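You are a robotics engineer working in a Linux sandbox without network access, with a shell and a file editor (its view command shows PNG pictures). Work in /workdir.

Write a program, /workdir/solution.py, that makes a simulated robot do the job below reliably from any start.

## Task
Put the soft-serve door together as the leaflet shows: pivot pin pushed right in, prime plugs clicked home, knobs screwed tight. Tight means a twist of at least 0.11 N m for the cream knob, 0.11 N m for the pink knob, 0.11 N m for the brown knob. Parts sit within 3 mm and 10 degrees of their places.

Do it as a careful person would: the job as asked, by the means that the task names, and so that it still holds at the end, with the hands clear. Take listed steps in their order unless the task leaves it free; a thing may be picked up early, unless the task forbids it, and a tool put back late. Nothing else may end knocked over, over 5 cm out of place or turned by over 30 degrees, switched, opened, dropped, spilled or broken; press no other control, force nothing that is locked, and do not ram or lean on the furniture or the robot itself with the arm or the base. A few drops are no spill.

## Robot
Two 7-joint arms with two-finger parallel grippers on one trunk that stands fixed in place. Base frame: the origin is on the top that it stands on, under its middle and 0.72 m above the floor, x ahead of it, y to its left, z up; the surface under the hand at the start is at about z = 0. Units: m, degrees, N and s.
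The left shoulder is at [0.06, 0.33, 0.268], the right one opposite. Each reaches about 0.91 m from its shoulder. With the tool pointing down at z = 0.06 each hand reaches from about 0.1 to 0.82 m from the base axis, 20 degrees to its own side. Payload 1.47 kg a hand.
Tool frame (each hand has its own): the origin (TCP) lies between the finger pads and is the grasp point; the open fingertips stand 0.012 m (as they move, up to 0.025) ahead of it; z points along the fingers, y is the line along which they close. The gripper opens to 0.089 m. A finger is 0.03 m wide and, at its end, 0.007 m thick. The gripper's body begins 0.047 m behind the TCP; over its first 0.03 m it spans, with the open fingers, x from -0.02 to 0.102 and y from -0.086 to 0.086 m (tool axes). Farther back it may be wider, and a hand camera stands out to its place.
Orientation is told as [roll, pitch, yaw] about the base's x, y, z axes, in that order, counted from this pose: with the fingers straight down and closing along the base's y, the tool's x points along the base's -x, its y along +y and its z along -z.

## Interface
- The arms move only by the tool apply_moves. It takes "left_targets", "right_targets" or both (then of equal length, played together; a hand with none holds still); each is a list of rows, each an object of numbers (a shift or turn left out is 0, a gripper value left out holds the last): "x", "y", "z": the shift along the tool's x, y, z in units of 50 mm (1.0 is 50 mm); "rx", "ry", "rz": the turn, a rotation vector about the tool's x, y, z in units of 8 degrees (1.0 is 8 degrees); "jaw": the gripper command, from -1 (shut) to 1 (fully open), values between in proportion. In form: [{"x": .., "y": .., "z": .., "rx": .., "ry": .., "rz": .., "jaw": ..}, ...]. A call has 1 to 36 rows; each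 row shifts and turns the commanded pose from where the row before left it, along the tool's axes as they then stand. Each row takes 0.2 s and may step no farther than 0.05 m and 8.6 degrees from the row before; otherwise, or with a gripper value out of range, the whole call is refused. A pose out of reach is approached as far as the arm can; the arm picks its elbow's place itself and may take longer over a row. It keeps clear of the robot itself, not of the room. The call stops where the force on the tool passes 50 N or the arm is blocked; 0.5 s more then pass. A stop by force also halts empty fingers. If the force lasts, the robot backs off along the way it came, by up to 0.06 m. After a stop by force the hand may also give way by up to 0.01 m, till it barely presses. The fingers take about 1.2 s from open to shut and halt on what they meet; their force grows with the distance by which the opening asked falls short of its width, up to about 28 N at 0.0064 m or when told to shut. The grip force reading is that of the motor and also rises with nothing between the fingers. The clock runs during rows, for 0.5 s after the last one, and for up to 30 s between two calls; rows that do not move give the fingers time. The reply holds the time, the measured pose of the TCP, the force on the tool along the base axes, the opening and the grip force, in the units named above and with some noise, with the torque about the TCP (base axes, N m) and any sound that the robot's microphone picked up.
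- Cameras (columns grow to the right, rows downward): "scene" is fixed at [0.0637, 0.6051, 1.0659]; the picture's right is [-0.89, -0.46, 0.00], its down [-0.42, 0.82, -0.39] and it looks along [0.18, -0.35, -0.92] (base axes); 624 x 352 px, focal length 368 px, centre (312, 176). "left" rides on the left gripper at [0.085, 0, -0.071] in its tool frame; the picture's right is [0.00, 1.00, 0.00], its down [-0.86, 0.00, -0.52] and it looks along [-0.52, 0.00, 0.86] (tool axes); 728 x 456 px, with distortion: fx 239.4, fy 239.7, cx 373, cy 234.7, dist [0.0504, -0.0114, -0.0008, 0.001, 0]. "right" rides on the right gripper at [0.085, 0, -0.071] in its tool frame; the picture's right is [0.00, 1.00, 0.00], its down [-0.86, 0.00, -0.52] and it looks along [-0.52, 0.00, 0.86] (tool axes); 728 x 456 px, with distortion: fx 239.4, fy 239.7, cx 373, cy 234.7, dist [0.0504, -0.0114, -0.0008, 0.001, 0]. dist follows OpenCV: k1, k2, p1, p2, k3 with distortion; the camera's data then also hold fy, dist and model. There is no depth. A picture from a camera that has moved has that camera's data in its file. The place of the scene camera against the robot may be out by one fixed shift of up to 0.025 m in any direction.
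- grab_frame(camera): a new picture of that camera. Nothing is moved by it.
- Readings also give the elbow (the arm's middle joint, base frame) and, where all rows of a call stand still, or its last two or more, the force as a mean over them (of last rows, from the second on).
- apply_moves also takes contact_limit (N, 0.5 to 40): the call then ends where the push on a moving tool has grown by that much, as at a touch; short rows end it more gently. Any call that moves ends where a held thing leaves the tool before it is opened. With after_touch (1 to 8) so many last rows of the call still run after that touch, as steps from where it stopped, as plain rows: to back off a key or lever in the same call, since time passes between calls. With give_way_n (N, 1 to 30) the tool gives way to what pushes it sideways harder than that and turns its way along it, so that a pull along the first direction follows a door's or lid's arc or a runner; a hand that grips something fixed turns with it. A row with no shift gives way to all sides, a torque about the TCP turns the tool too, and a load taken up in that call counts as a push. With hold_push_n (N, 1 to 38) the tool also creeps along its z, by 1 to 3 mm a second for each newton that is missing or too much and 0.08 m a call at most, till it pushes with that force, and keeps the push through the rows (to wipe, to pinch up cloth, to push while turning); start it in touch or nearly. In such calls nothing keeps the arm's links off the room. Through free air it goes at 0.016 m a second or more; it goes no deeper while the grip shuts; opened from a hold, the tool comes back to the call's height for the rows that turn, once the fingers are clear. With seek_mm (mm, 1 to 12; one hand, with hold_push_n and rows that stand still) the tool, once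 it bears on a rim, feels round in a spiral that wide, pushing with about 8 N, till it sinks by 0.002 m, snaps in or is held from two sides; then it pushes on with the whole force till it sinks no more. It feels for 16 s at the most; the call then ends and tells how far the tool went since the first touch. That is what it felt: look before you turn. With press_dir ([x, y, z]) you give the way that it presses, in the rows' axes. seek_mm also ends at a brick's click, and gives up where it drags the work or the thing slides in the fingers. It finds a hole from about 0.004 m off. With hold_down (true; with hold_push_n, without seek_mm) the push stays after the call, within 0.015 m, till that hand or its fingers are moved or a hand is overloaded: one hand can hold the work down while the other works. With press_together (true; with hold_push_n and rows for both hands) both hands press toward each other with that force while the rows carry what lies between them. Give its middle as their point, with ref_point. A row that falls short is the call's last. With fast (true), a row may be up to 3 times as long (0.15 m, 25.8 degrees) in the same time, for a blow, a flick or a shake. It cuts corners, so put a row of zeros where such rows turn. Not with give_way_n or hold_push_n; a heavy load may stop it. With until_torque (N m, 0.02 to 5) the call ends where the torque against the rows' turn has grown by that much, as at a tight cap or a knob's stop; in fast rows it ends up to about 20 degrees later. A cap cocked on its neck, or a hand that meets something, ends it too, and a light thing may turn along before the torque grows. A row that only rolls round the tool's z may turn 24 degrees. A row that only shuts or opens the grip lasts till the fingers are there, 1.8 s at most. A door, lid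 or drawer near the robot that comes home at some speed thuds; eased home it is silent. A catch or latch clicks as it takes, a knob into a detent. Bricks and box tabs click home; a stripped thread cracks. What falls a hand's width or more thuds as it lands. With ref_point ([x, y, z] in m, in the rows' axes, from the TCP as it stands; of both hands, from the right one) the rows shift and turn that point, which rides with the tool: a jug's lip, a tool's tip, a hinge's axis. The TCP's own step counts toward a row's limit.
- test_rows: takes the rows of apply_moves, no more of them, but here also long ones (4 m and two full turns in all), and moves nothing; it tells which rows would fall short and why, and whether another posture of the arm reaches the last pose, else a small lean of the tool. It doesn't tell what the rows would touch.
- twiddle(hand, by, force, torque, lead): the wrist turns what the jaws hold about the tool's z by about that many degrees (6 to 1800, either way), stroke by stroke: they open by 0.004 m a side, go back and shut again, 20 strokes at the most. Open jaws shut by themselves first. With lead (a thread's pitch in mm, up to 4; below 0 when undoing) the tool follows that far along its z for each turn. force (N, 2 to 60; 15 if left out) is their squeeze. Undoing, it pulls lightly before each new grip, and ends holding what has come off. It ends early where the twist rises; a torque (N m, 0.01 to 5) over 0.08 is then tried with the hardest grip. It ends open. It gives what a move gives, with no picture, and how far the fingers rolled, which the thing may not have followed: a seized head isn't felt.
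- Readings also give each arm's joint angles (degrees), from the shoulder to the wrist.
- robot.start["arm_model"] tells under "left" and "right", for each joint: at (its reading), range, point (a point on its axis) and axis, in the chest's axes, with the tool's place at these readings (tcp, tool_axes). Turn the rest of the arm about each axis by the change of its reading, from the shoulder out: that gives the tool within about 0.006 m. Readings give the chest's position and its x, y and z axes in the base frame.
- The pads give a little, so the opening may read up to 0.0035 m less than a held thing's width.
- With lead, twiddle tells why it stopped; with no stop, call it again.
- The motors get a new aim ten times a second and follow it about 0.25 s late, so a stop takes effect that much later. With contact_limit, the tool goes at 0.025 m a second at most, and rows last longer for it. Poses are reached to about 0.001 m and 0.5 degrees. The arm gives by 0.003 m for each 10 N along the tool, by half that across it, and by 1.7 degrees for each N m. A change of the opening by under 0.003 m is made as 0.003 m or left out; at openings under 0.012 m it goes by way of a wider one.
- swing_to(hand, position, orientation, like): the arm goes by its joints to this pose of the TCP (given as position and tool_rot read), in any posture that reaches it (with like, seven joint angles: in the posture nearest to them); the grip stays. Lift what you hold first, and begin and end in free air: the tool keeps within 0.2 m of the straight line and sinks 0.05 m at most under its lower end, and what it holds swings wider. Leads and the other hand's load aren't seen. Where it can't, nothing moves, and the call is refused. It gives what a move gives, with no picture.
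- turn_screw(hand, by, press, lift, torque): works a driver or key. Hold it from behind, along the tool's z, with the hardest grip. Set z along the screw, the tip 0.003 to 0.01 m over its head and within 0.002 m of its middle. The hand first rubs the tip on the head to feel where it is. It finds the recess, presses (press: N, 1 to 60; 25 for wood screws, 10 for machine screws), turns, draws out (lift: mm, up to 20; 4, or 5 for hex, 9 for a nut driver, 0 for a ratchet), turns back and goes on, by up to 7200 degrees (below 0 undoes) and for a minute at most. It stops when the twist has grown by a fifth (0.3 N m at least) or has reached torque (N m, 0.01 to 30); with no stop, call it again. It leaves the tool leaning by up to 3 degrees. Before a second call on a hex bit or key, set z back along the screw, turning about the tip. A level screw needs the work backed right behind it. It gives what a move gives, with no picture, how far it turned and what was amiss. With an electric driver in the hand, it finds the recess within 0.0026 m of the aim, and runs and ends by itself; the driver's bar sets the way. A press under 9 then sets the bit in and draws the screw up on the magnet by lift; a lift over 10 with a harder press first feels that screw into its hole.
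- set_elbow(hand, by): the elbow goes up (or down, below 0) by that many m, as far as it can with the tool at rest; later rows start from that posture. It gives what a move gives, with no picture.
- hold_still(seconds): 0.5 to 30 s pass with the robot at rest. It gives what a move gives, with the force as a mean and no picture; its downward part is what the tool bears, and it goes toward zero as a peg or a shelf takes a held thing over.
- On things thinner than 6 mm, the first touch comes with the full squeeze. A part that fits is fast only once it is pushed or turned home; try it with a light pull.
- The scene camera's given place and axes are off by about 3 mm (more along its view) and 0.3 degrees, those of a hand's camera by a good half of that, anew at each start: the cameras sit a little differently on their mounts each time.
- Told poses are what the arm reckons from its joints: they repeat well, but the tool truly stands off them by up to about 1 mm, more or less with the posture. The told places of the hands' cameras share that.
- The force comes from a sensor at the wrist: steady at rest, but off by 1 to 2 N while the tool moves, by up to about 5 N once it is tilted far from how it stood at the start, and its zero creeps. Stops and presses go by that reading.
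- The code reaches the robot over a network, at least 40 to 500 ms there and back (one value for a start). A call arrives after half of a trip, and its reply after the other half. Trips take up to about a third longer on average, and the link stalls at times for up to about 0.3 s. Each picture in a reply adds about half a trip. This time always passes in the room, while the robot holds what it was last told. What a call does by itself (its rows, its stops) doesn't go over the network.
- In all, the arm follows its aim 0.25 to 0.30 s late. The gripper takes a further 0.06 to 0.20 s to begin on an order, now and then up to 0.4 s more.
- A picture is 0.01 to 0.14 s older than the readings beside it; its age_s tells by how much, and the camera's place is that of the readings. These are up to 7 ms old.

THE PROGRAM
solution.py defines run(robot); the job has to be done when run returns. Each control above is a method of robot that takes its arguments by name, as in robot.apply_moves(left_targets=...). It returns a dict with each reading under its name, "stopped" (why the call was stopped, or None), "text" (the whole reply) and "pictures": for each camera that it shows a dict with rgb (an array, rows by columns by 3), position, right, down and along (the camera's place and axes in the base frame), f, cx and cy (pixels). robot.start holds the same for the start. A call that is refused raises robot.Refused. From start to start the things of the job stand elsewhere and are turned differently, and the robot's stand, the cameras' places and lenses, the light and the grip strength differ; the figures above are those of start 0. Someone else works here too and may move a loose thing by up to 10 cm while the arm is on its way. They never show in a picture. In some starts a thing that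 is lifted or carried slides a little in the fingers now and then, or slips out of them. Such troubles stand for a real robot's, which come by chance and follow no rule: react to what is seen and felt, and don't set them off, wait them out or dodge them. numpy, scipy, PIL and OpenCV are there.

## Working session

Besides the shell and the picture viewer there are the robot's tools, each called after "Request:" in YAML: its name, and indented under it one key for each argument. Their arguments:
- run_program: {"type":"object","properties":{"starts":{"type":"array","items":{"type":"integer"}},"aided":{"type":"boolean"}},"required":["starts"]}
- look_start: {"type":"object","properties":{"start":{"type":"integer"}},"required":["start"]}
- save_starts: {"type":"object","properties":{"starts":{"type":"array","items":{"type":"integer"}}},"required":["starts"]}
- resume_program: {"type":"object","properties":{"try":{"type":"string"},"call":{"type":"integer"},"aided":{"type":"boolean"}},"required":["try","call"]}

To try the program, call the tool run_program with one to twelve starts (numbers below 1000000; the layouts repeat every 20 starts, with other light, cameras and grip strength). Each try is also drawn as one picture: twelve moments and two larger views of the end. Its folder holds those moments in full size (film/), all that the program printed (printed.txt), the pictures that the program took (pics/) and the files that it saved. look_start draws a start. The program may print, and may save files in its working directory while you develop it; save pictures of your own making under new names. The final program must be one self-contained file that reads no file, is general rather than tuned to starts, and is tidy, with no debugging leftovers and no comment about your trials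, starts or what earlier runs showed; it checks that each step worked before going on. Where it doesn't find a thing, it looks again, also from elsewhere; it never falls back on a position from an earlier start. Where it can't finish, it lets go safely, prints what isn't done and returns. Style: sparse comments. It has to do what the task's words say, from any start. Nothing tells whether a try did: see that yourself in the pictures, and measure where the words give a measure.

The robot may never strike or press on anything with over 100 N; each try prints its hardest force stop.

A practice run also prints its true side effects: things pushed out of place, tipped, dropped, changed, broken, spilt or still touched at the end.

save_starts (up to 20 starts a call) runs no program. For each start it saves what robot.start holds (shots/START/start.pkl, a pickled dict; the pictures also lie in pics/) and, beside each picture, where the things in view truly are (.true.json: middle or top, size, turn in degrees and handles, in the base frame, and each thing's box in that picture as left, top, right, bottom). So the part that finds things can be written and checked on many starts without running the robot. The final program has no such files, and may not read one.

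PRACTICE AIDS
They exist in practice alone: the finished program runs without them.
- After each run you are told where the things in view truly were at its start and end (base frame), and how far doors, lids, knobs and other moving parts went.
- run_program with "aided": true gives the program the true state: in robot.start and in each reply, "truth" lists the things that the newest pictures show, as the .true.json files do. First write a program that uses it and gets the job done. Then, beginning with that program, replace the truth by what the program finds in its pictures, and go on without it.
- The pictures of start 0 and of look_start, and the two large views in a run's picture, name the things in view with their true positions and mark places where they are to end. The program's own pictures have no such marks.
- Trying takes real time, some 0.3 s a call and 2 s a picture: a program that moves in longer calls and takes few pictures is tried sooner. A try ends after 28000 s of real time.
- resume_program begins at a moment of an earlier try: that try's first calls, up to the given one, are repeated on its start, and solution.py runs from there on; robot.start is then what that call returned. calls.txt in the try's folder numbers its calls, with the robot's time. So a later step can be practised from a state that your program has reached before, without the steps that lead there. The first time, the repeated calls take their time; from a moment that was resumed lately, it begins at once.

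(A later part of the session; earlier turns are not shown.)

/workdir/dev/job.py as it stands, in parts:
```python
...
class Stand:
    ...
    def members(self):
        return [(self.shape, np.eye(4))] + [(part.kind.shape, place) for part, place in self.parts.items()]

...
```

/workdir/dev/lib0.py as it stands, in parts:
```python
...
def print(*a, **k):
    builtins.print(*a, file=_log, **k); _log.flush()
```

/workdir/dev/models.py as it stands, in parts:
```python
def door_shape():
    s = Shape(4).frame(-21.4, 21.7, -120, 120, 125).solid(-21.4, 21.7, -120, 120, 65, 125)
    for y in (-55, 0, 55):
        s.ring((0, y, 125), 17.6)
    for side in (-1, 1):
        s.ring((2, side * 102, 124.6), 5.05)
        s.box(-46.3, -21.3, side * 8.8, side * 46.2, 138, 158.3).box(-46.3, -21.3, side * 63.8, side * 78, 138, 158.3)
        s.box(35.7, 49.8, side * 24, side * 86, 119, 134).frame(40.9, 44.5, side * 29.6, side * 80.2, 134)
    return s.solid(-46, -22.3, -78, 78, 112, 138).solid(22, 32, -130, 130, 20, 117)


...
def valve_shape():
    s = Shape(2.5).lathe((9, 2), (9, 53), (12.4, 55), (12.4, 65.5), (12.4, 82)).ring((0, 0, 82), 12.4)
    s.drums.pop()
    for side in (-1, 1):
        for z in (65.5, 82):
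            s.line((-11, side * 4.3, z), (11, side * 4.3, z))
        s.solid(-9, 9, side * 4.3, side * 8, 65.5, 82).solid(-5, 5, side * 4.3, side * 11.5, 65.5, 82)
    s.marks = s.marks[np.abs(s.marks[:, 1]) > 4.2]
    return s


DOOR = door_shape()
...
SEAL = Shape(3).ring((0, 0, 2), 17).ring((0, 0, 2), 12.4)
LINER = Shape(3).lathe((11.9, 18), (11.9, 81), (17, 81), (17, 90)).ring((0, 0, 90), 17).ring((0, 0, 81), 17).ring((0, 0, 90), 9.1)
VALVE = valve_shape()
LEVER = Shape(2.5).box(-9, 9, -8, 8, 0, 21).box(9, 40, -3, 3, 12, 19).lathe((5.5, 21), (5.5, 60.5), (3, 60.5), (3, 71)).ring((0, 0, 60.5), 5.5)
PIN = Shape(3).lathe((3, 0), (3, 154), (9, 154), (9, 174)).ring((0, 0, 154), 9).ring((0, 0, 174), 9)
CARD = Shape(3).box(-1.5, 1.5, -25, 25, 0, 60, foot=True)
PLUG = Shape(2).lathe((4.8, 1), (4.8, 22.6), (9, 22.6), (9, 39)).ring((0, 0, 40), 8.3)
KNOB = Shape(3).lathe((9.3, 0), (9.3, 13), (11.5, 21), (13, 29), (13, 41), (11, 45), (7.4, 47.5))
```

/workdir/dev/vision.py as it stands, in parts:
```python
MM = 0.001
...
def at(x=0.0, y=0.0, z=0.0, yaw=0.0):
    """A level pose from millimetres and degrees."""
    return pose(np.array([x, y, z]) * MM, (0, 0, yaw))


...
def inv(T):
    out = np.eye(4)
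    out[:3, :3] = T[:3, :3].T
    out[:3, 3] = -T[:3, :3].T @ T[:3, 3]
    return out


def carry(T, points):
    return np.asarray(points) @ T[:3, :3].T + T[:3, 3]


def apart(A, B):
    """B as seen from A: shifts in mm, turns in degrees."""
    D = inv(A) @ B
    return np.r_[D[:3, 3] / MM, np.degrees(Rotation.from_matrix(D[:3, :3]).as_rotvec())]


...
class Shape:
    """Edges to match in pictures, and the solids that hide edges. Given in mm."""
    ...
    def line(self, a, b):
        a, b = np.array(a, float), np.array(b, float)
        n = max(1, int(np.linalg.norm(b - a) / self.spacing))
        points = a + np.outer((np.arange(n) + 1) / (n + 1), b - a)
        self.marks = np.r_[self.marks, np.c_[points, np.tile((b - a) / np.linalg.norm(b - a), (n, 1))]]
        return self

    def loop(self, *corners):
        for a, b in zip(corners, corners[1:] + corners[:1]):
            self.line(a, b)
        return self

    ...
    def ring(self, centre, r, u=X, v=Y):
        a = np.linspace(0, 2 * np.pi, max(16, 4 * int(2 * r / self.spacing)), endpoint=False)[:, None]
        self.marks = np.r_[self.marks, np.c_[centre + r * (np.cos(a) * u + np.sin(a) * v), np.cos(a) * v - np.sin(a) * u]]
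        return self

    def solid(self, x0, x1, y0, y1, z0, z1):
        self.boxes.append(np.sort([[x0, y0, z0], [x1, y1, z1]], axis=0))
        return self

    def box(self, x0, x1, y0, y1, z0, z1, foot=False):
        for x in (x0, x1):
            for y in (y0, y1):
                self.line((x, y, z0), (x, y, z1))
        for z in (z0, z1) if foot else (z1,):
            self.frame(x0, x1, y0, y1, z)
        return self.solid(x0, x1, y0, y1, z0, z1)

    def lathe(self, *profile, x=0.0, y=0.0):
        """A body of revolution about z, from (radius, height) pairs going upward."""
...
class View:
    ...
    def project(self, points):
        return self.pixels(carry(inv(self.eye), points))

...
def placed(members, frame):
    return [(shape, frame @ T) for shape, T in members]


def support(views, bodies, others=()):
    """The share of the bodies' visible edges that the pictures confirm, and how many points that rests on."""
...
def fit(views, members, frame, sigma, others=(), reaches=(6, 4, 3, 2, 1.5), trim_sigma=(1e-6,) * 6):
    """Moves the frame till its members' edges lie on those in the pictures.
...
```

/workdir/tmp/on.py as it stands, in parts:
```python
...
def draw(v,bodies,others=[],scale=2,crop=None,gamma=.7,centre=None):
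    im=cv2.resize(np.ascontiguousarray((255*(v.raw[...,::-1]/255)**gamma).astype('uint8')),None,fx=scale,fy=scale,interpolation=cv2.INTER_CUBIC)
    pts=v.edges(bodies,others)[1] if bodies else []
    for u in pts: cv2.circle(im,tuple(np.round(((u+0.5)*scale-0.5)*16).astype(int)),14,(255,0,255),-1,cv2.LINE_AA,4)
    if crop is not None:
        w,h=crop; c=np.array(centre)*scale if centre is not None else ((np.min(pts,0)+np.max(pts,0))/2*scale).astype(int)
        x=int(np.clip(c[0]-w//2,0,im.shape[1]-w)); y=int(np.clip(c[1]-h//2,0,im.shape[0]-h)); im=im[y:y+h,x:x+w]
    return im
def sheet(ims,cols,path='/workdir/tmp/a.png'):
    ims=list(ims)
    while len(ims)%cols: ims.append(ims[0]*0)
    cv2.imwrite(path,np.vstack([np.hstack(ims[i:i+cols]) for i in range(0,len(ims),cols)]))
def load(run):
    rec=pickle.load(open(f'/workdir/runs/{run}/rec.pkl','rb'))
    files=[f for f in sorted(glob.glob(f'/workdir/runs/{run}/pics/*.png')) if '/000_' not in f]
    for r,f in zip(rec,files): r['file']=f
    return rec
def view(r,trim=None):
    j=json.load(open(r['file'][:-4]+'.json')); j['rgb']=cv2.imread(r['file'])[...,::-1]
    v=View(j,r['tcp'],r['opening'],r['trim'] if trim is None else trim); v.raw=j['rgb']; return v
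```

```bash
cd /workdir
cat > tmp/t6.py <<'EOF'
exec(open('/workdir/tmp/on.py').read())
ims=[]
for s in (1,5,8,14):
    rec=load(f'014_start{s}'); door=rec[4]['frame']
    i=1 if s in (1,8) else 1
    v=view(rec[3]); v0=view(rec[1]); 
    g=np.moveaxis(np.mgrid[400:-100:-2,400:-400:-2],0,-1)*MM
    for V in (v0,view(rec[2]),view(rec[4])):
        P=carry(door,np.c_[g.reshape(-1,2),np.zeros(g[...,0].size)])
        uv=V.project(P).reshape(g.shape)
        im=cv2.remap(V.raw[...,::-1].copy(),uv.astype(np.float32),None,cv2.INTER_LINEAR)
        for k in range(0,400,50): cv2.line(im,(k,0),(k,250),(200,120,0),1); cv2.line(im,(0,k),(400,k),(200,120,0),1)
        ims.append(im)
sheet(ims,3)
EOF
python3 tmp/t6.py
```

```text
(no output)
```

View /workdir/tmp/a.png

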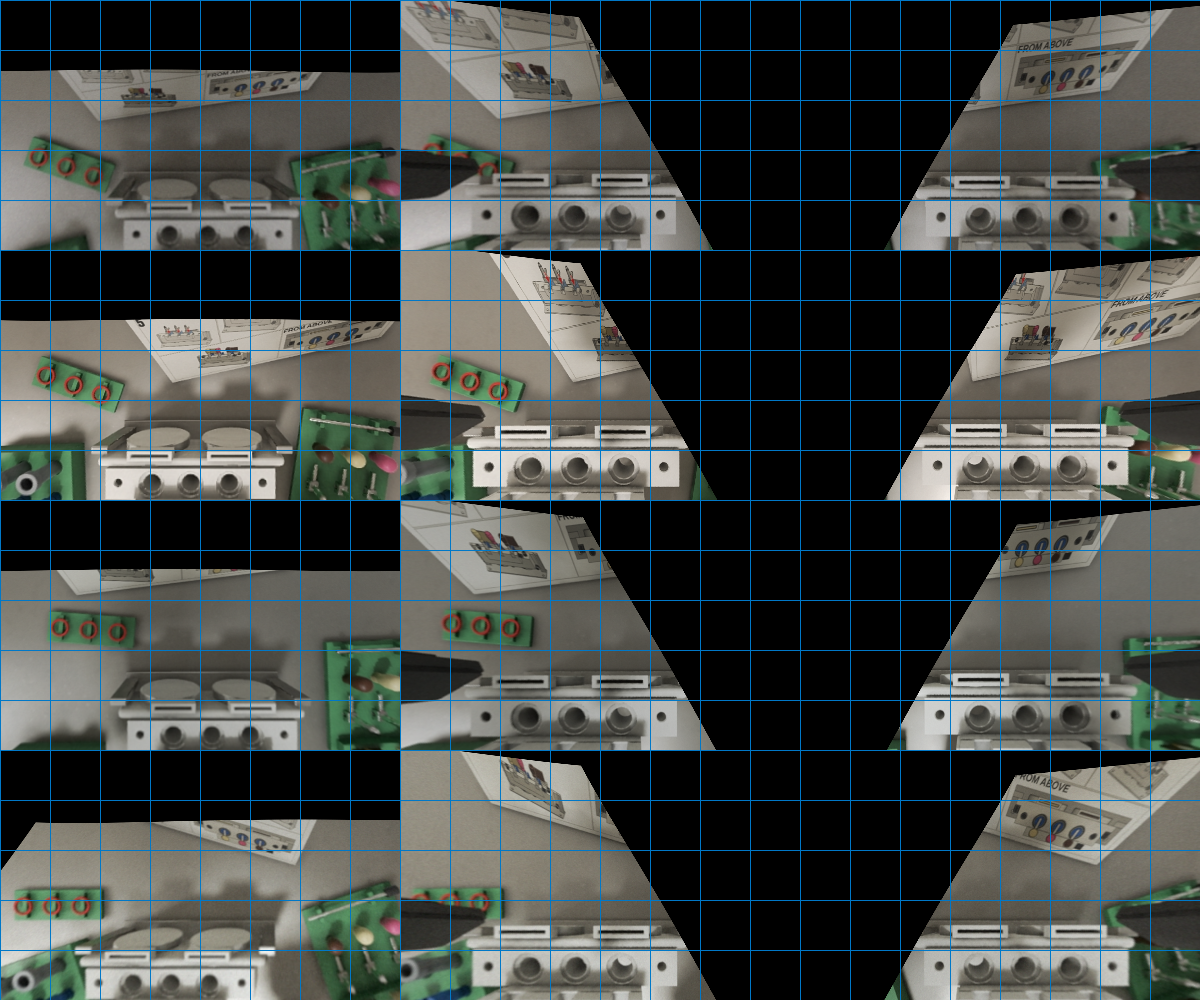

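```bash
cd /workdir && ls shots/0 shots/0/pics; python3 - <<'EOF'
import cv2,numpy as np,pickle
ims=[]
for s in range(20):
    d=pickle.load(open(f'/workdir/shots/{s}/start.pkl','rb'))
    im=d['pictures']['scene']['rgb'][...,::-1]
    im=cv2.resize(im,(468,264),interpolation=cv2.INTER_AREA); cv2.putText(im,str(s),(4,18),0,.6,(0,255,255),2); ims.append(im)
cv2.imwrite('/workdir/tmp/a.png',np.vstack([np.hstack(ims[i:i+4]) for i in range(0,20,4)]))
EOF
```

```text
shots/0:
pics
start.pkl

shots/0/pics:
000_left.json
000_left.png
000_left.true.json
000_right.json
000_right.png
000_right.true.json
000_scene.json
000_scene.png
000_scene.true.json
```

View /workdir/tmp/a.png

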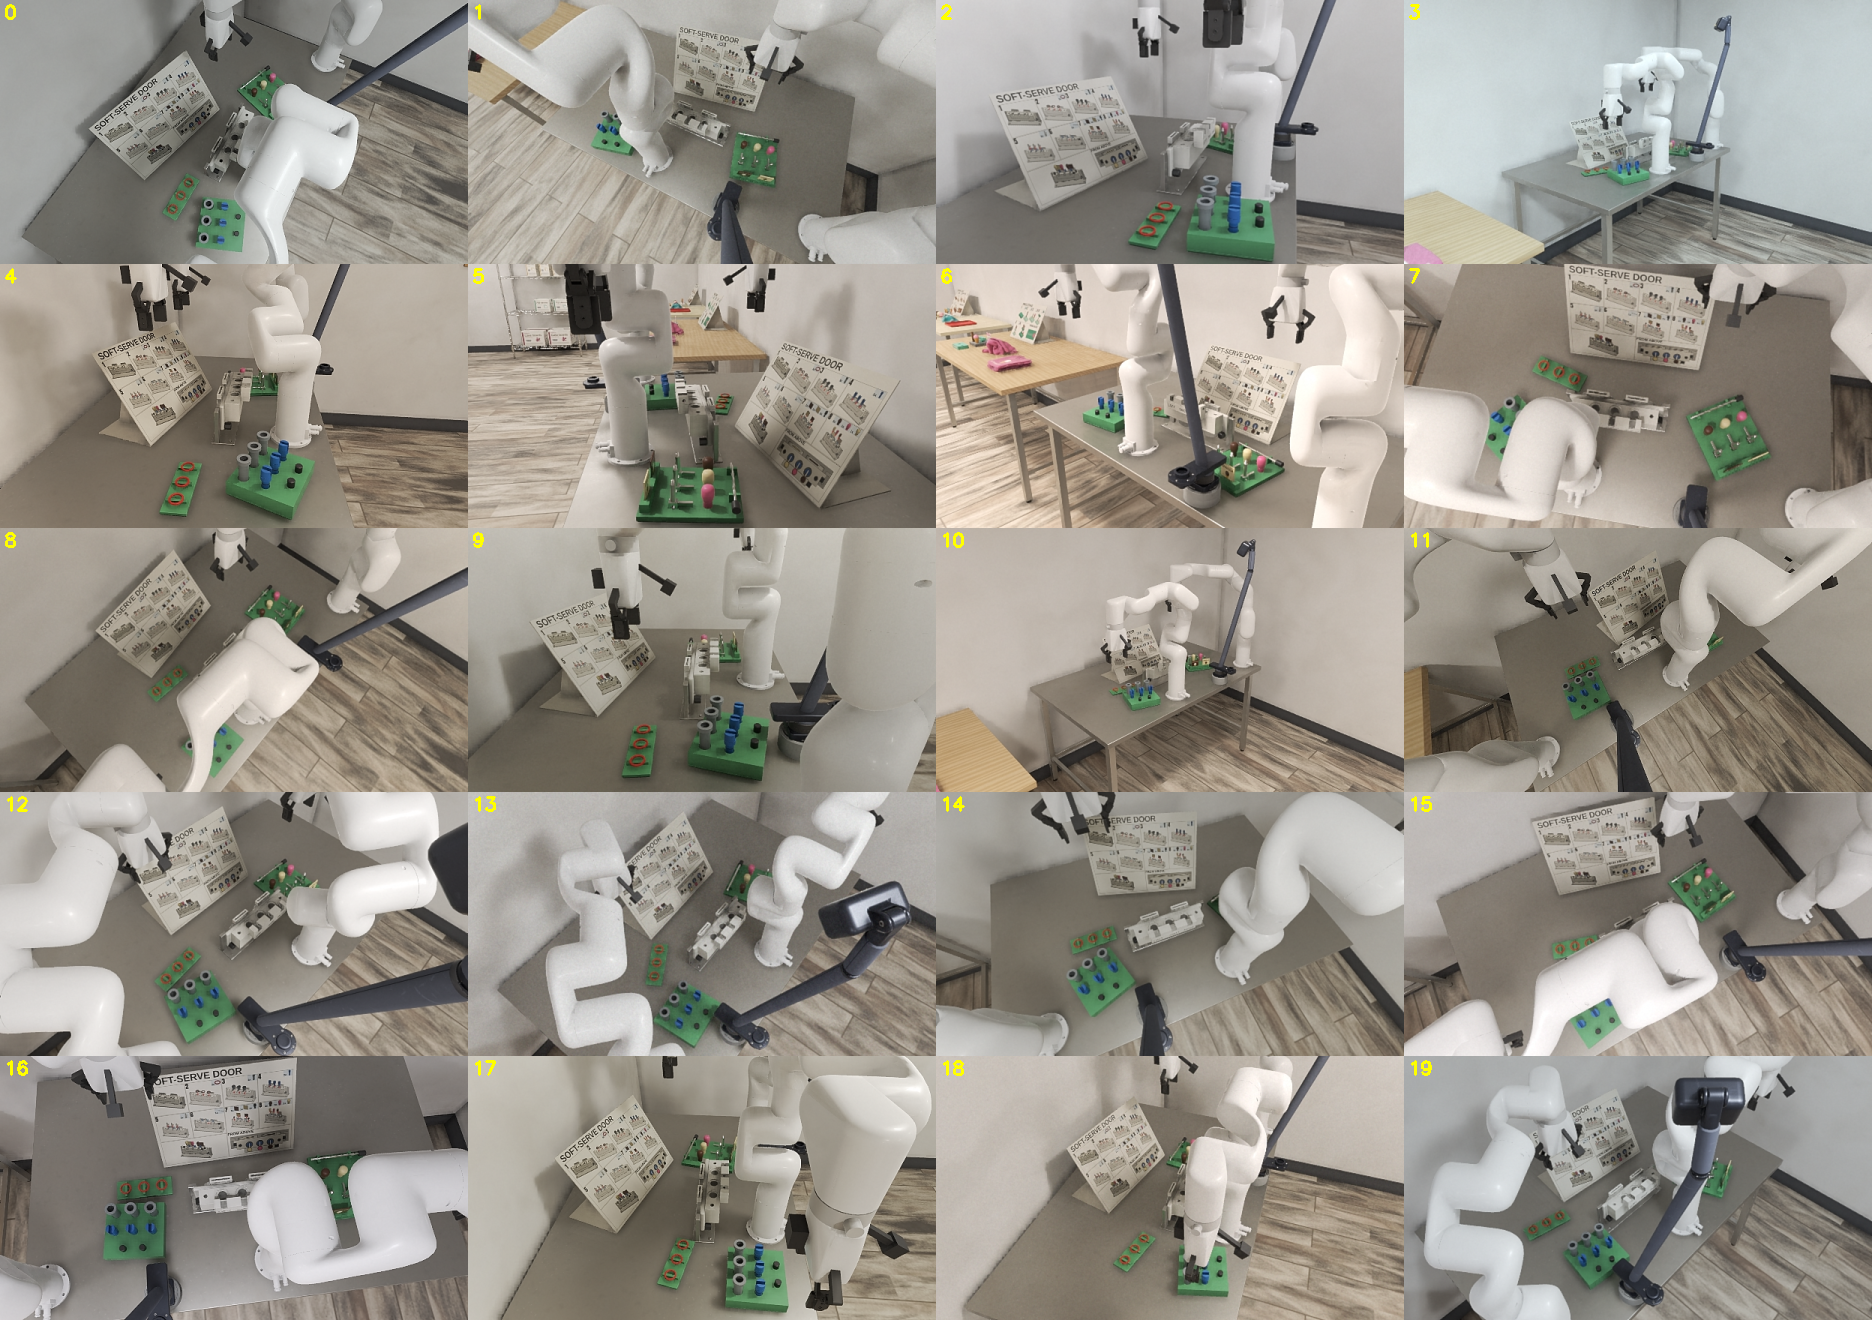

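```bash
cd /workdir
cat > tmp/t7.py <<'EOF'
exec(open('/workdir/tmp/on.py').read())
S=dict(seal=SEAL,liner=LINER,valve=VALVE,lever=LEVER,pin=PIN,card=CARD,plug=PLUG,knob=KNOB)
rec=load('014_start8'); ims=[]
for name in ('middle seal','middle liner','right valve','middle lever','pivot pin','vanilla card'):
    for r in rec:
        if r['tag'] in ('lifted','hover') and r['part']==name:
            v=view(r); T=v.tool@inv(r['grip'])
            ims.append(draw(v,[(S[name.split()[-1]],T)] if r['tag']=='hover' else [],scale=3,crop=(300,660),centre=(373,295)))
sheet(ims,6)
EOF
python3 tmp/t7.py
```

```text
(no output)
```

View /workdir/tmp/a.png

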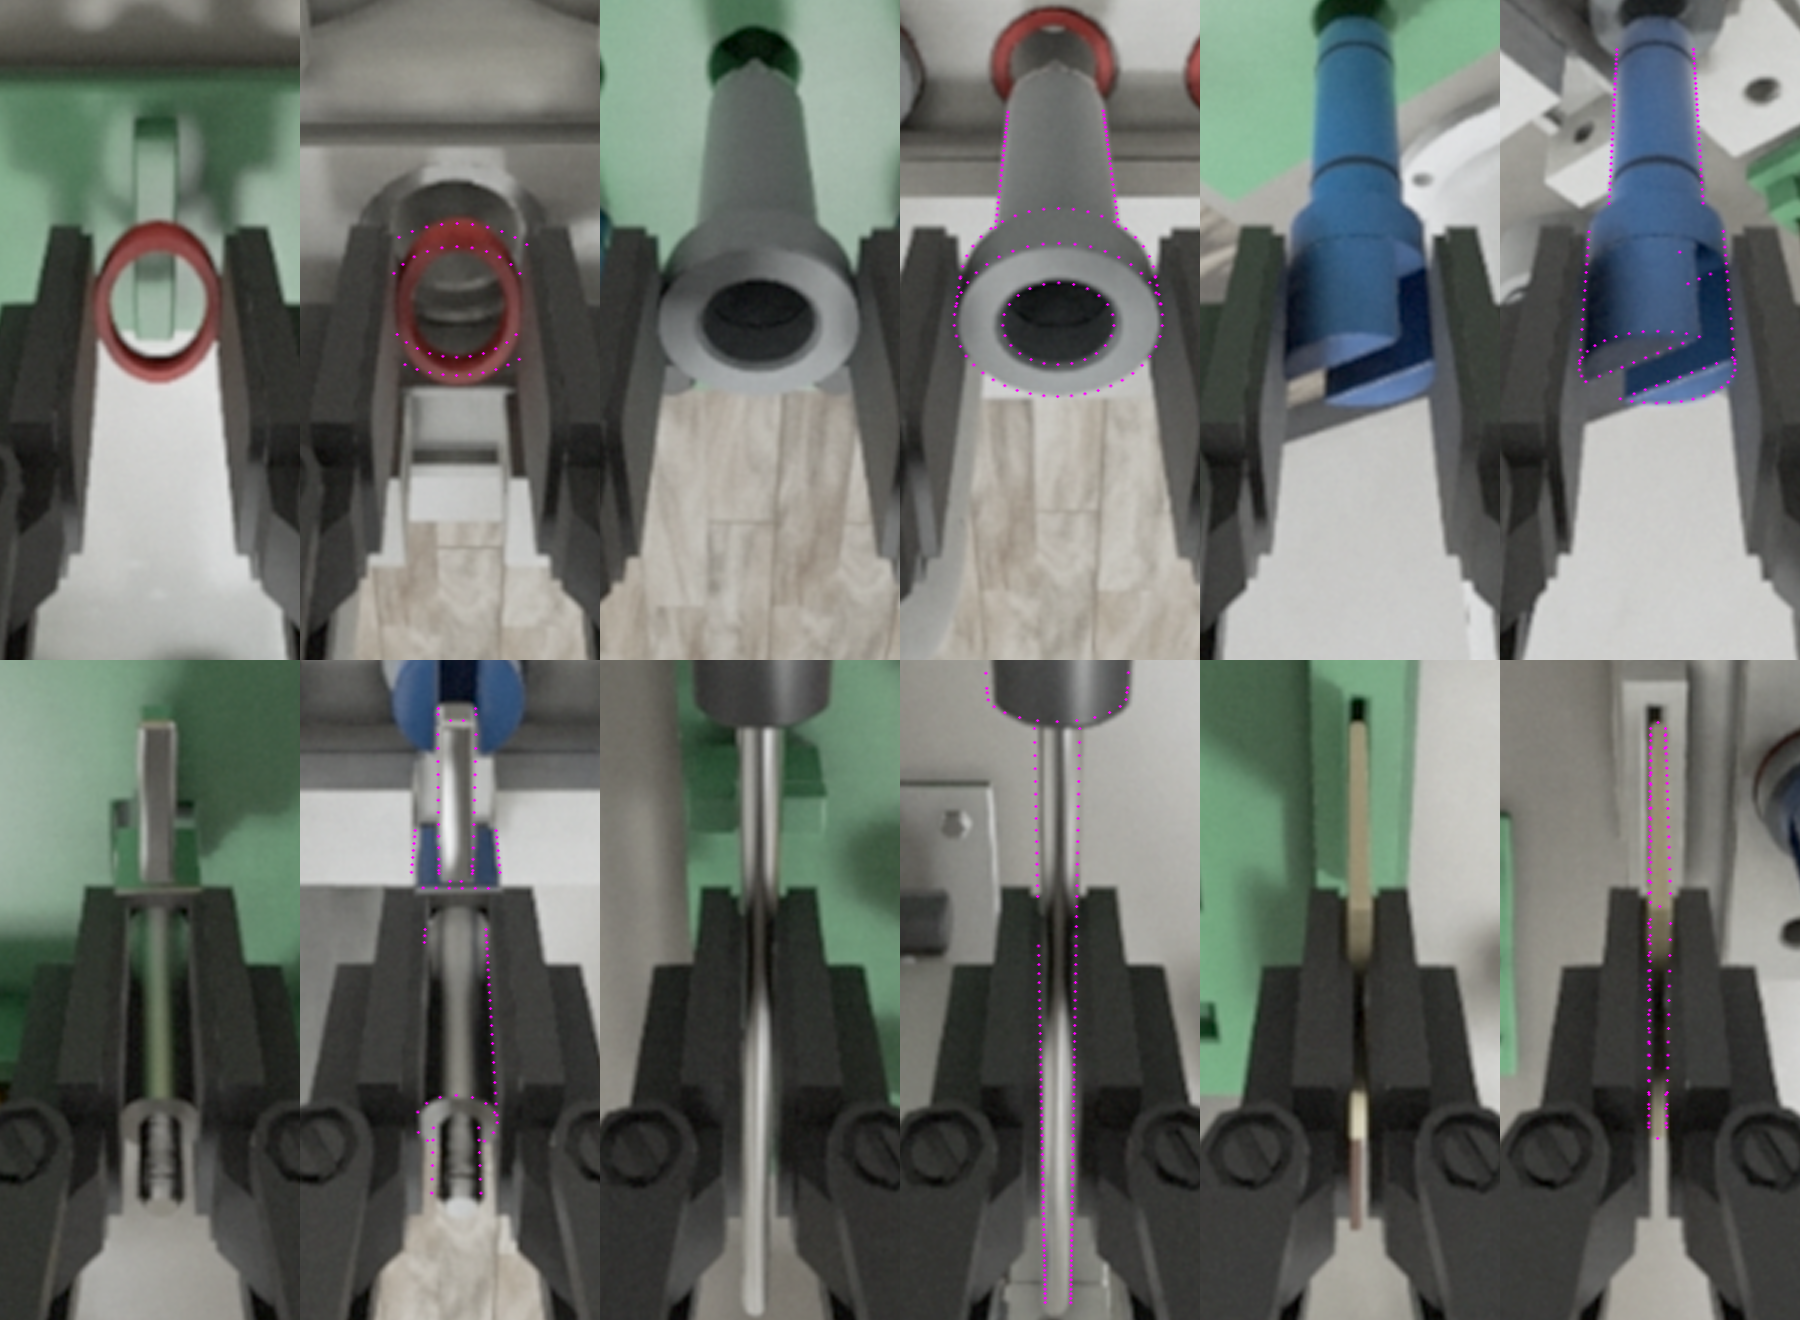

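```bash
cd /workdir && cat > tmp/t7.py <<'EOF'
exec(open('/workdir/tmp/on.py').read())
recs=[r for s in (5,8,14) for r in load(f'014_start{s}') if r['tag'] in ('lifted','hover')]
ims=[]
for sort,x in (('liner',0),('liner',11.9),('valve',0),('valve',9),('lever',0),('lever',9),('lever',40)):
    acc=[]
    s=8; y=np.arange(-16,16,1/s); z=np.arange(100,-20,-1/s)
    for r in recs:
        if not r['part'].endswith(sort): continue
        v=view(r); T=v.tool@inv(r['grip'])
        e=carry(inv(T),v.eye[:3,3])
        if sort!='lever': T=T@at(yaw=np.degrees(np.arctan2(e[1],e[0])))
        if abs(r['grip'][2,2])<0.999 and x==0: continue
        P=np.stack(np.broadcast_arrays(x*MM,y[None]*MM,z[:,None]*MM),-1)
        uv=v.project(carry(T,P.reshape(-1,3))).reshape(P.shape[:2]+(2,))
        im=cv2.remap(v.raw[...,::-1].astype(np.float32),uv.astype(np.float32),None,cv2.INTER_CUBIC)
        acc.append(im)
    im=(255*(np.clip(np.mean(acc,0),0,255)/255)**.8).astype('uint8')
    for k in range(-10,100,10):
        yy=int((100-k)*s); cv2.line(im,(0,yy),(25,yy),(0,255,255),1); cv2.line(im,(120,yy),(136,yy),(0,255,255),1); cv2.putText(im,str(k),(0,yy-2),0,.4,(0,255,255),1)
    for k in range(-15,16,5): cv2.line(im,(int((k+16)*s),0),(int((k+16)*s),15),(0,255,255),1)
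    cv2.putText(im,f'{sort} x={x}',(50,30),0,.6,(0,0,255),1)
    ims.append(im)
sheet(ims,7)
EOF
python3 tmp/t7.py
```

```text
(no output)
```

View /workdir/tmp/a.png

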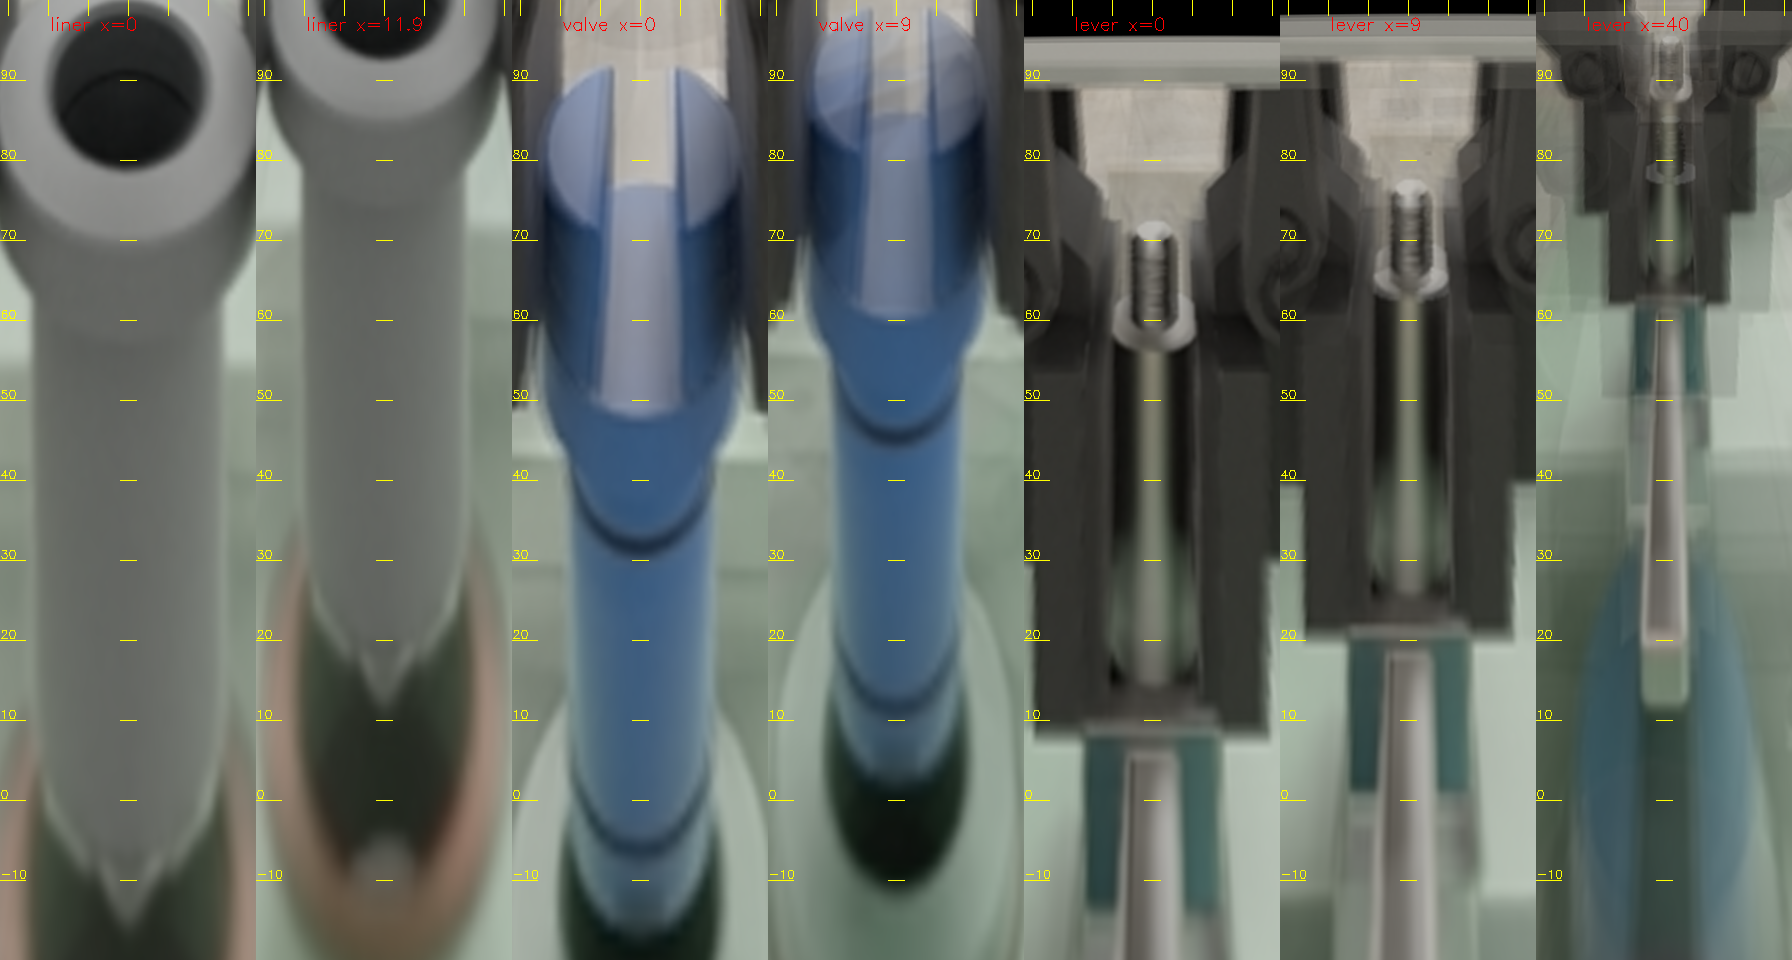

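```bash
cd /workdir && python3 - <<'EOF'
s=open('dev/models.py').read()
s=s.replace("""    return s.solid(-46, -22.3, -78, 78, 112, 138).solid(22, 32, -130, 130, 20, 117)""",
"""        s.solid(36, 45, side * 124, side * 151, 0, 107)
    return s.solid(-46, -22.3, -78, 78, 112, 138).solid(26, 36, -140, 140, 20, 124).solid(-30, 56, -152, 152, 0, 4)""")
s=s.replace("""    s.drums.pop()
    for side in (-1, 1):
        for z in (65.5, 82):
            s.line((-11, side * 4.3, z), (11, side * 4.3, z))
        s.solid(-9, 9, side * 4.3, side * 8, 65.5, 82).solid(-5, 5, side * 4.3, side * 11.5, 65.5, 82)
    s.marks = s.marks[np.abs(s.marks[:, 1]) > 4.2]
    return s""","""    s.drums.pop()
    for side in (-1, 1):
        y = side * 4.05
        s.loop((-11.7, y, 65.5), (11.7, y, 65.5), (11.7, y, 82), (-11.7, y, 82))
        s.solid(-9, 9, y, side * 8, 65.5, 82).solid(-5, 5, y, side * 11.5, 65.5, 82)
    s.marks = s.marks[np.abs(s.marks[:, 1]) > 4]
    for z in (2, 10.6, 12.6, 44.5, 46.5):
        s.ring((0, 0, z), 9)
    return s""")
s=s.replace(".ring((0, 0, 81), 17).ring((0, 0, 90), 9.1)",".ring((0, 0, 81), 17).ring((0, 0, 90), 9.3).ring((0, 0, 18), 11.9)")
s=s.replace("LEVER = Shape(2.5).box(-9, 9, -8, 8, 0, 21).box(9, 40, -3, 3, 12, 19).lathe((5.5, 21), (5.5, 60.5), (3, 60.5), (3, 71)).ring((0, 0, 60.5), 5.5)",
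"LEVER = (Shape(2).box(-9, 9, -8, 8, 0, 21, foot=True).box(9, 40, -3, 3, 12, 19.5, foot=True)\n         .lathe((5.5, 21), (5.5, 60.5), (2.7, 60.5), (2.7, 71)).ring((0, 0, 60.5), 5.4))")
s=s.replace("PIN = Shape(3).lathe((3, 0), (3, 154), (9, 154), (9, 174)).ring((0, 0, 154), 9).ring((0, 0, 174), 9)","PIN = Shape(3).lathe((2.8, 0), (2.8, 154), (9, 154), (9, 174)).ring((0, 0, 154), 9).ring((0, 0, 174), 9)")
open('dev/models.py','w').write(s)
EOF
cat >> tmp/on.py <<'EOF'
SH=dict(seal=SEAL,liner=LINER,valve=VALVE,lever=LEVER,pin=PIN,card=CARD,plug=PLUG,knob=KNOB)
EOF
cat > tmp/t8.py <<'EOF'
exec(open('/workdir/tmp/on.py').read())
np.set_printoptions(precision=1,suppress=True,linewidth=170)
for s in (5,8,14):
    rec=load(f'014_start{s}'); members=[(DOOR,np.eye(4))]
    for r in rec:
        if r['tag']=='done': members.append((SH[r['part'].split()[-1]],inv(r['door'])@r['seat']))
        if r['tag'] not in ('hover',): continue
        sort=r['part'].split()[-1]
        v=view(r); T=v.tool@inv(r['grip']); S=SH[sort]
        D=fit([v],[(DOOR,np.eye(4))],r['door'],(1,1,0.3,.02,.02,.3),[(S,T)]+placed(members[1:],r['door']),(3,2,1.5))[0]
        out=[s,r['part'].ljust(14),'door',apart(r['door'],D)[[0,1,2,5]],round(support([v],[(DOOR,D)],[(S,T)])[0],2)]
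        if sort!='seal':
            F=fit([v],[(S,inv(r['grip']))],v.tool,(1,1,1,.2,1,3),placed(members,D),(3,2,1.5))[0]
            out+=['part',apart(v.tool,F),round(support([v],[(S,F@inv(r['grip']))],placed(members,D))[0],2),'rel',(carry(inv(D),(F@inv(r['grip']))[:3,3])-carry(inv(r['door']),T[:3,3]))/MM]
        print(*out)
EOF
python3 tmp/t8.py
```

```text
5 left seal      door [-0.2 -0.  -0.1  0. ] 0.69
5 middle seal    door [-0.3 -0.1  0.   0.2] 0.68
5 right seal     door [ 0.1 -0.4 -0.1  0.1] 0.76
5 left liner     door [0.1 0.3 0.1 0.1] 0.82 part [-1.1  0.1  0.3  0.   1.5 -0. ] 0.8 rel [ 1.7 -0.4 -0.3]
5 middle liner   door [-0.3  0.3  0.   0. ] 0.81 part [-0.9 -0.4  0.2 -0.   1.4  0.1] 0.79 rel [ 1.9 -0.  -0.2]
5 right liner    door [-0.1  0.1 -0.   0.1] 0.79 part [-0.7 -0.1  0.4 -0.1  1.2  0. ] 0.73 rel [ 1.6 -0.1 -0.4]
5 left valve     door [-0.2  0.2  0.1  0.1] 0.79 part [-0.3 -0.5 -0.2 -0.1  0.5 -0.9] 0.86 rel [0.8 0.2 0.2]
5 middle valve   door [-0.1 -0.4 -0.1  0.1] 0.78 part [-0.4 -0.2 -0.4 -0.1  0.3 -0.7] 0.86 rel [0.3 0.4 0.5]
5 right valve    door [-0.   0.2  0.   0.1] 0.77 part [-0.2  0.8 -0.4  0.1  0.3 -1.1] 0.89 rel [ 0.2 -0.8  0.3]
5 left lever     door [-0.3  0.   0.3  0. ] 0.68 part [-0.8 -0.3  0.3  0.1 -0.6  0.5] 0.75 rel [-1.   0.3 -0.4]
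5 middle lever   door [-0.3  0.1  0.1  0.1] 0.73 part [-0.3 -0.6  0.5  0.1 -0.7  0.8] 0.81 rel [-0.6  0.6 -0.5]
5 right lever    door [-0.  -0.3 -0.   0.1] 0.72 part [-0.7 -0.1  0.6 -0.  -0.6  0. ] 0.73 rel [-1.3  0.5 -0.6]
8 left seal      door [-0.3  0.2  0.  -0. ] 0.64
8 middle seal    door [ 0.2 -0.1  0.1  0. ] 0.68
8 right seal     door [ 0.3 -0.3  0.1  0. ] 0.69
8 left liner     door [ 0.2  0.3  0.2 -0. ] 0.81 part [ 0.  -0.1 -0.3  0.   1.2  0. ] 0.69 rel [ 2.  -0.2  0.1]
8 middle liner   door [ 0.1  0.1  0.1 -0. ] 0.77 part [-0.9 -0.1  0.4 -0.   1.8  0.1] 0.77 rel [ 2.3 -0.  -0.5]
8 right liner    door [ 0.2 -0.9  0.1  0. ] 0.73 part [-1.4  0.   0.2 -0.   1.1  0.1] 0.72 rel [ 0.5  0.9 -0.1]
8 left valve     door [-0.2  0.   0.1  0. ] 0.73 part [ 0.1 -0.1 -0.2  0.1  0.3  0.2] 0.83 rel [0.7 0.2 0.1]
8 middle valve   door [-0.1 -0.4 -0.  -0. ] 0.69 part [-0.2  0.5 -0.1  0.   0.5 -1.6] 0.79 rel [0.8 0.5 0.1]
8 right valve    door [ 0.4 -0.3 -0.1  0. ] 0.64 part [-0.3  0.2 -0.1  0.   0.7 -1.4] 0.78 rel [-0.   1.2  0.2]
8 left lever     door [-0.1 -0.2  0.2  0.1] 0.65 part [-0.6  0.1  0.6 -0.  -0.5 -0.8] 0.66 rel [-0.9  0.  -0.8]
8 middle lever   door [-0.1 -0.2 -0.2  0.1] 0.64 part [ 0.1  0.3  0.1  0.2  0.3 -1.4] 0.73 rel [0.4 0.1 0.1]
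8 right lever    door [ 0.1 -0.3 -0.3  0.1] 0.63 part [-0.5  0.3  0.4  0.1 -0.6 -0.9] 0.68 rel [-1.3  0.1 -0.1]
8 pivot pin      door [-0. -0. -0.  0.] 1.0 part [-0.1 -0.1 -0.3  0.   0.2  0.3] 0.68 rel [ 0.6  0.1 -0.1]
8 vanilla card   door [0.3 0.4 0.1 0. ] 0.57 part [-0.  -0.1  0.1  0.   0.1 -0.8] 0.67 rel [-0.1 -0.5 -0.2]
14 left seal      door [-0.3  0.4  0.2  0.1] 0.62
14 middle seal    door [-0.  -0.1 -0.1  0.1] 0.63
14 right seal     door [ 0.1 -0.2  0.2  0.1] 0.67
14 left liner     door [-0.2  0.4 -0.2  0. ] 0.73 part [-0.7  0.3 -0.5  0.   1.6 -0. ] 0.65 rel [ 2.5 -0.6  0.8]
14 middle liner   door [-0.  0. -0. -0.] 0.72 part [-0.8 -0.4  0.1 -0.1  1.8  0. ] 0.67 rel [2.5 0.3 0. ]
14 right liner    door [0.4 0.1 0.1 0. ] 0.71 part [-0.3  0.4 -0.6  0.1  1.6  0. ] 0.67 rel [ 2.1 -0.4  0.6]
```

```bash
cd /workdir && cat dev/e10.py dev/e11.py | cut -c1-220; grep -h twiddle -A1 runs/013_start0/log.txt | cut -c1-420 | head -12
```

```text
D = at(235.3, 250); V = at(136.9, 530.3, 0, 21); L = at(186.0, -29.2, 0, -21); S = at(326, 513.4, 0, -1)
def T(F, x, y, z, yaw=180): return F @ at(x, y, z, yaw) @ DOWN
def high(G, z=290): return raised(G, z - G[2, 3] / MM)
def travel(a, G, z=290):
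    a.move(high(a.aim, max(z, a.aim[2, 3] / MM))); a.swing(high(G, z))
def tr(a, name):
    a.look(); log('TRUTH', [(t['centre'], t['yaw'], t['tilt']) for t in a.truth if name in t['name']])
def run(robot):
    a = Hand(robot, 'left'); b = Hand(robot, 'right')
    a.aim = T(D, -32.3, -55, 221)
    P = T(D, -32.3, -55, 138 + 51, 184.5); a.move(raised(P, 32)); a.look(); a.move(raised(P, 10), contact_limit=6); a.move(raised(P, -5), contact_limit=6); a.look(); a.jaws(24); a.move(raised(P, 60)); tr(a, 'lever')
    log('PIN')
    G = T(L, 125, -18, 32.5 + 18, 90); travel(a, G, 270); a.jaws(24); a.move(raised(G, 25)); a.look(); a.move(G, contact_limit=4)
    a.jaws(0); a.look(); a.move(raised(G, 25), stride=10); a.look()
    P = lambda d: T(D, -32.3, -78 - 103 + d, 148.5 + 18, 90)
    travel(a, P(-10), 270); a.move(P(-10)); tr(a, 'pin'); a.move(P(-2), contact_limit=4); a.look()
    for d in (10, 30, 55, 85): a.move(P(d), contact_limit=6)
    a.look(); a.jaws(20); a.move(raised(a.aim, 40)); tr(a, 'pin')
    Q = lambda d: T(D, -32.3, -78 - 20 - 15 + d, 148.5 + 15, 90)
    a.move(raised(Q(-80), 40)); a.jaws(0); a.move(Q(-80)); a.look(); a.move(Q(5), contact_limit=10); a.look(); a.move(Q(-20)); a.move(raised(a.aim, 100)); tr(a, 'pin')
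    for y0, y in ((-40, 55), (40, -55)):
        log('CARD', y)
        G = T(L, -55, y0, 75 - 18 + 25, 90); travel(a, G, 270); a.jaws(20); a.move(raised(G, 30)); a.look(); a.move(G, contact_limit=4)
        a.jaws(0); a.look(); a.move(raised(G, 30), stride=10); a.look()
        P = T(D, 42.7, y, 121 + 42 + 25, 90); travel(a, P, 290); a.move(raised(P, 25)); a.look(); a.move(raised(P, -8), contact_limit=4); a.look(); a.jaws(20); a.move(raised(P, 60)); tr(a, 'card')
    for y0, y in ((28, 102), (-28, -102)):
        log('PLUG', y)
        G = T(V, -50, y0, 44 + 25, 180); travel(a, G, 290); a.jaws(30); a.move(raised(G, 30)); a.look(); a.move(G, contact_limit=4)
        a.jaws(0); a.look(); a.move(raised(G, 30), stride=10); a.look()
        P = T(D, 2, y, 127.4 + 25, 180); travel(a, P, 290); a.move(raised(P, 32)); a.look(); a.move(raised(P, -4), contact_limit=5); a.move(raised(P, -8), contact_limit=12); a.move(raised(P, -10), contact_limit=25); a.lo
D = at(235.3, 250); V = at(136.9, 530.3, 0, 21); L = at(186.0, -29.2, 0, -21); S = at(326, 513.4, 0, -1)
def T(F, x, y, z, yaw=180): return F @ at(x, y, z, yaw) @ DOWN
def high(G, z=290): return raised(G, z - G[2, 3] / MM)
def travel(a, G, z=290):
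    a.move(high(a.aim, max(z, a.aim[2, 3] / MM))); a.swing(high(G, z))
def tr(a, name):
    a.look(); log('TRUTH', [(t['centre'], t['yaw'], t['tilt']) for t in a.truth if name in t['name']])
def run(robot):
    a = Hand(robot, 'left'); b = Hand(robot, 'right')
    for y in (102, -102):
        P = T(D, 2, y, 142.4 + 24.3, 180); travel(a, P, 270); a.jaws(0); a.move(raised(P, 12)); a.move(raised(P, -5), contact_limit=4); a.move(raised(P, -15), contact_limit=35); a.move(raised(P, -15), contact_limit=4); a
    for y0, y, name in ((0, 55, 'cream'), (-55, 0, 'pink'), (55, -55, 'brown')):
        log('KNOB', y)
        G = T(L, 70, y0, 64, 180); travel(a, G, 300); a.jaws(40); a.move(raised(G, 30)); a.look(); a.move(G, contact_limit=4)
        a.jaws(0); a.look(); a.move(raised(G, 30), stride=10); a.look()
        P = T(D, -32.3, y, 208.5 + 49, 180); travel(a, P, 300); a.move(raised(P, 10)); a.look(); a.move(raised(P, -12), contact_limit=3); tr(a, name)
        for i in range(4):
            a.note(robot.twiddle(hand='left', by=1800 if i else 360, lead=1.0, torque=0.16), 'TWIDDLE'); a.aim = a.pose; tr(a, name)
            if a.stopped: break
        a.jaws(40); a.move(raised(a.aim, 40)); tr(a, name)
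```

```bash
cd /workdir && grep -i TWIDDLE runs/013_start0/log.txt | cut -c1-520 | head -5; grep -n twiddle runs/013_start0/calls.txt | head -20; tail -n 2 runs/013_start0/calls.txt
```

```text
535 TWIDDLE [203.4 305.7 251.1  -0.2  -0.3  -0.2] w 38.4 0.1 F [-0.1 -1.  -0.4] [0.16, -0.03, 0.0] q [  41  -79  -16  160  -16   98 -145] fingers rolled: 360.0 | strokes: 3
596 TWIDDLE [201.3 305.  248.7  -0.9   0.2  19.1] w 38.8 0.0 F [ 0.3 -0.7  0.1] [0.11, 0.04, 0.0] q [  52  -83  -21  160  -21  102 -116] fingers rolled: 880.0 | strokes: 6
659 TWIDDLE [203.2 306.8 245.8  -0.8   0.6  28.7] w 38.4 0.1 F [ 0.2 -0.7  0.3] [0.11, 0.03, 0.0] q [  51  -83  -22  160  -21  101 -108] fingers rolled: 890.0 | strokes: 6
681 TWIDDLE [202.9 306.7 245.4   0.8  -0.3 177.9] w 38.4 0.1 F [ 0.3 -0.3  0.2] [0.04, 0.04, 0.0] q [ -2 -75   6 161   6  94  -2] fingers rolled: 21.0 | strokes: 2 | stopped: the twist at the wrist rose to the torque asked for
727 TWIDDLE [203.9 250.2 250.5  -0.3  -0.2   0. ] w 38.4 0.2 F [ 0.  -0.3  0.1] [0.04, -0.01, 0.0] q [  76  -80  -25  158  -25  100 -113] fingers rolled: 360.0 | strokes: 3
352:352 534.8 s twiddle
354:354 596.4 s twiddle
356:356 658.7 s twiddle
358:358 681.1 s twiddle
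379:379 727.4 s twiddle
381:381 792.4 s twiddle
383:383 862.5 s twiddle
404:404 907.4 s twiddle
406:406 973.2 s twiddle
408:408 1043.2 s twiddle
411 1045.7 s apply_moves
412 1046.0 s grab_frame
```

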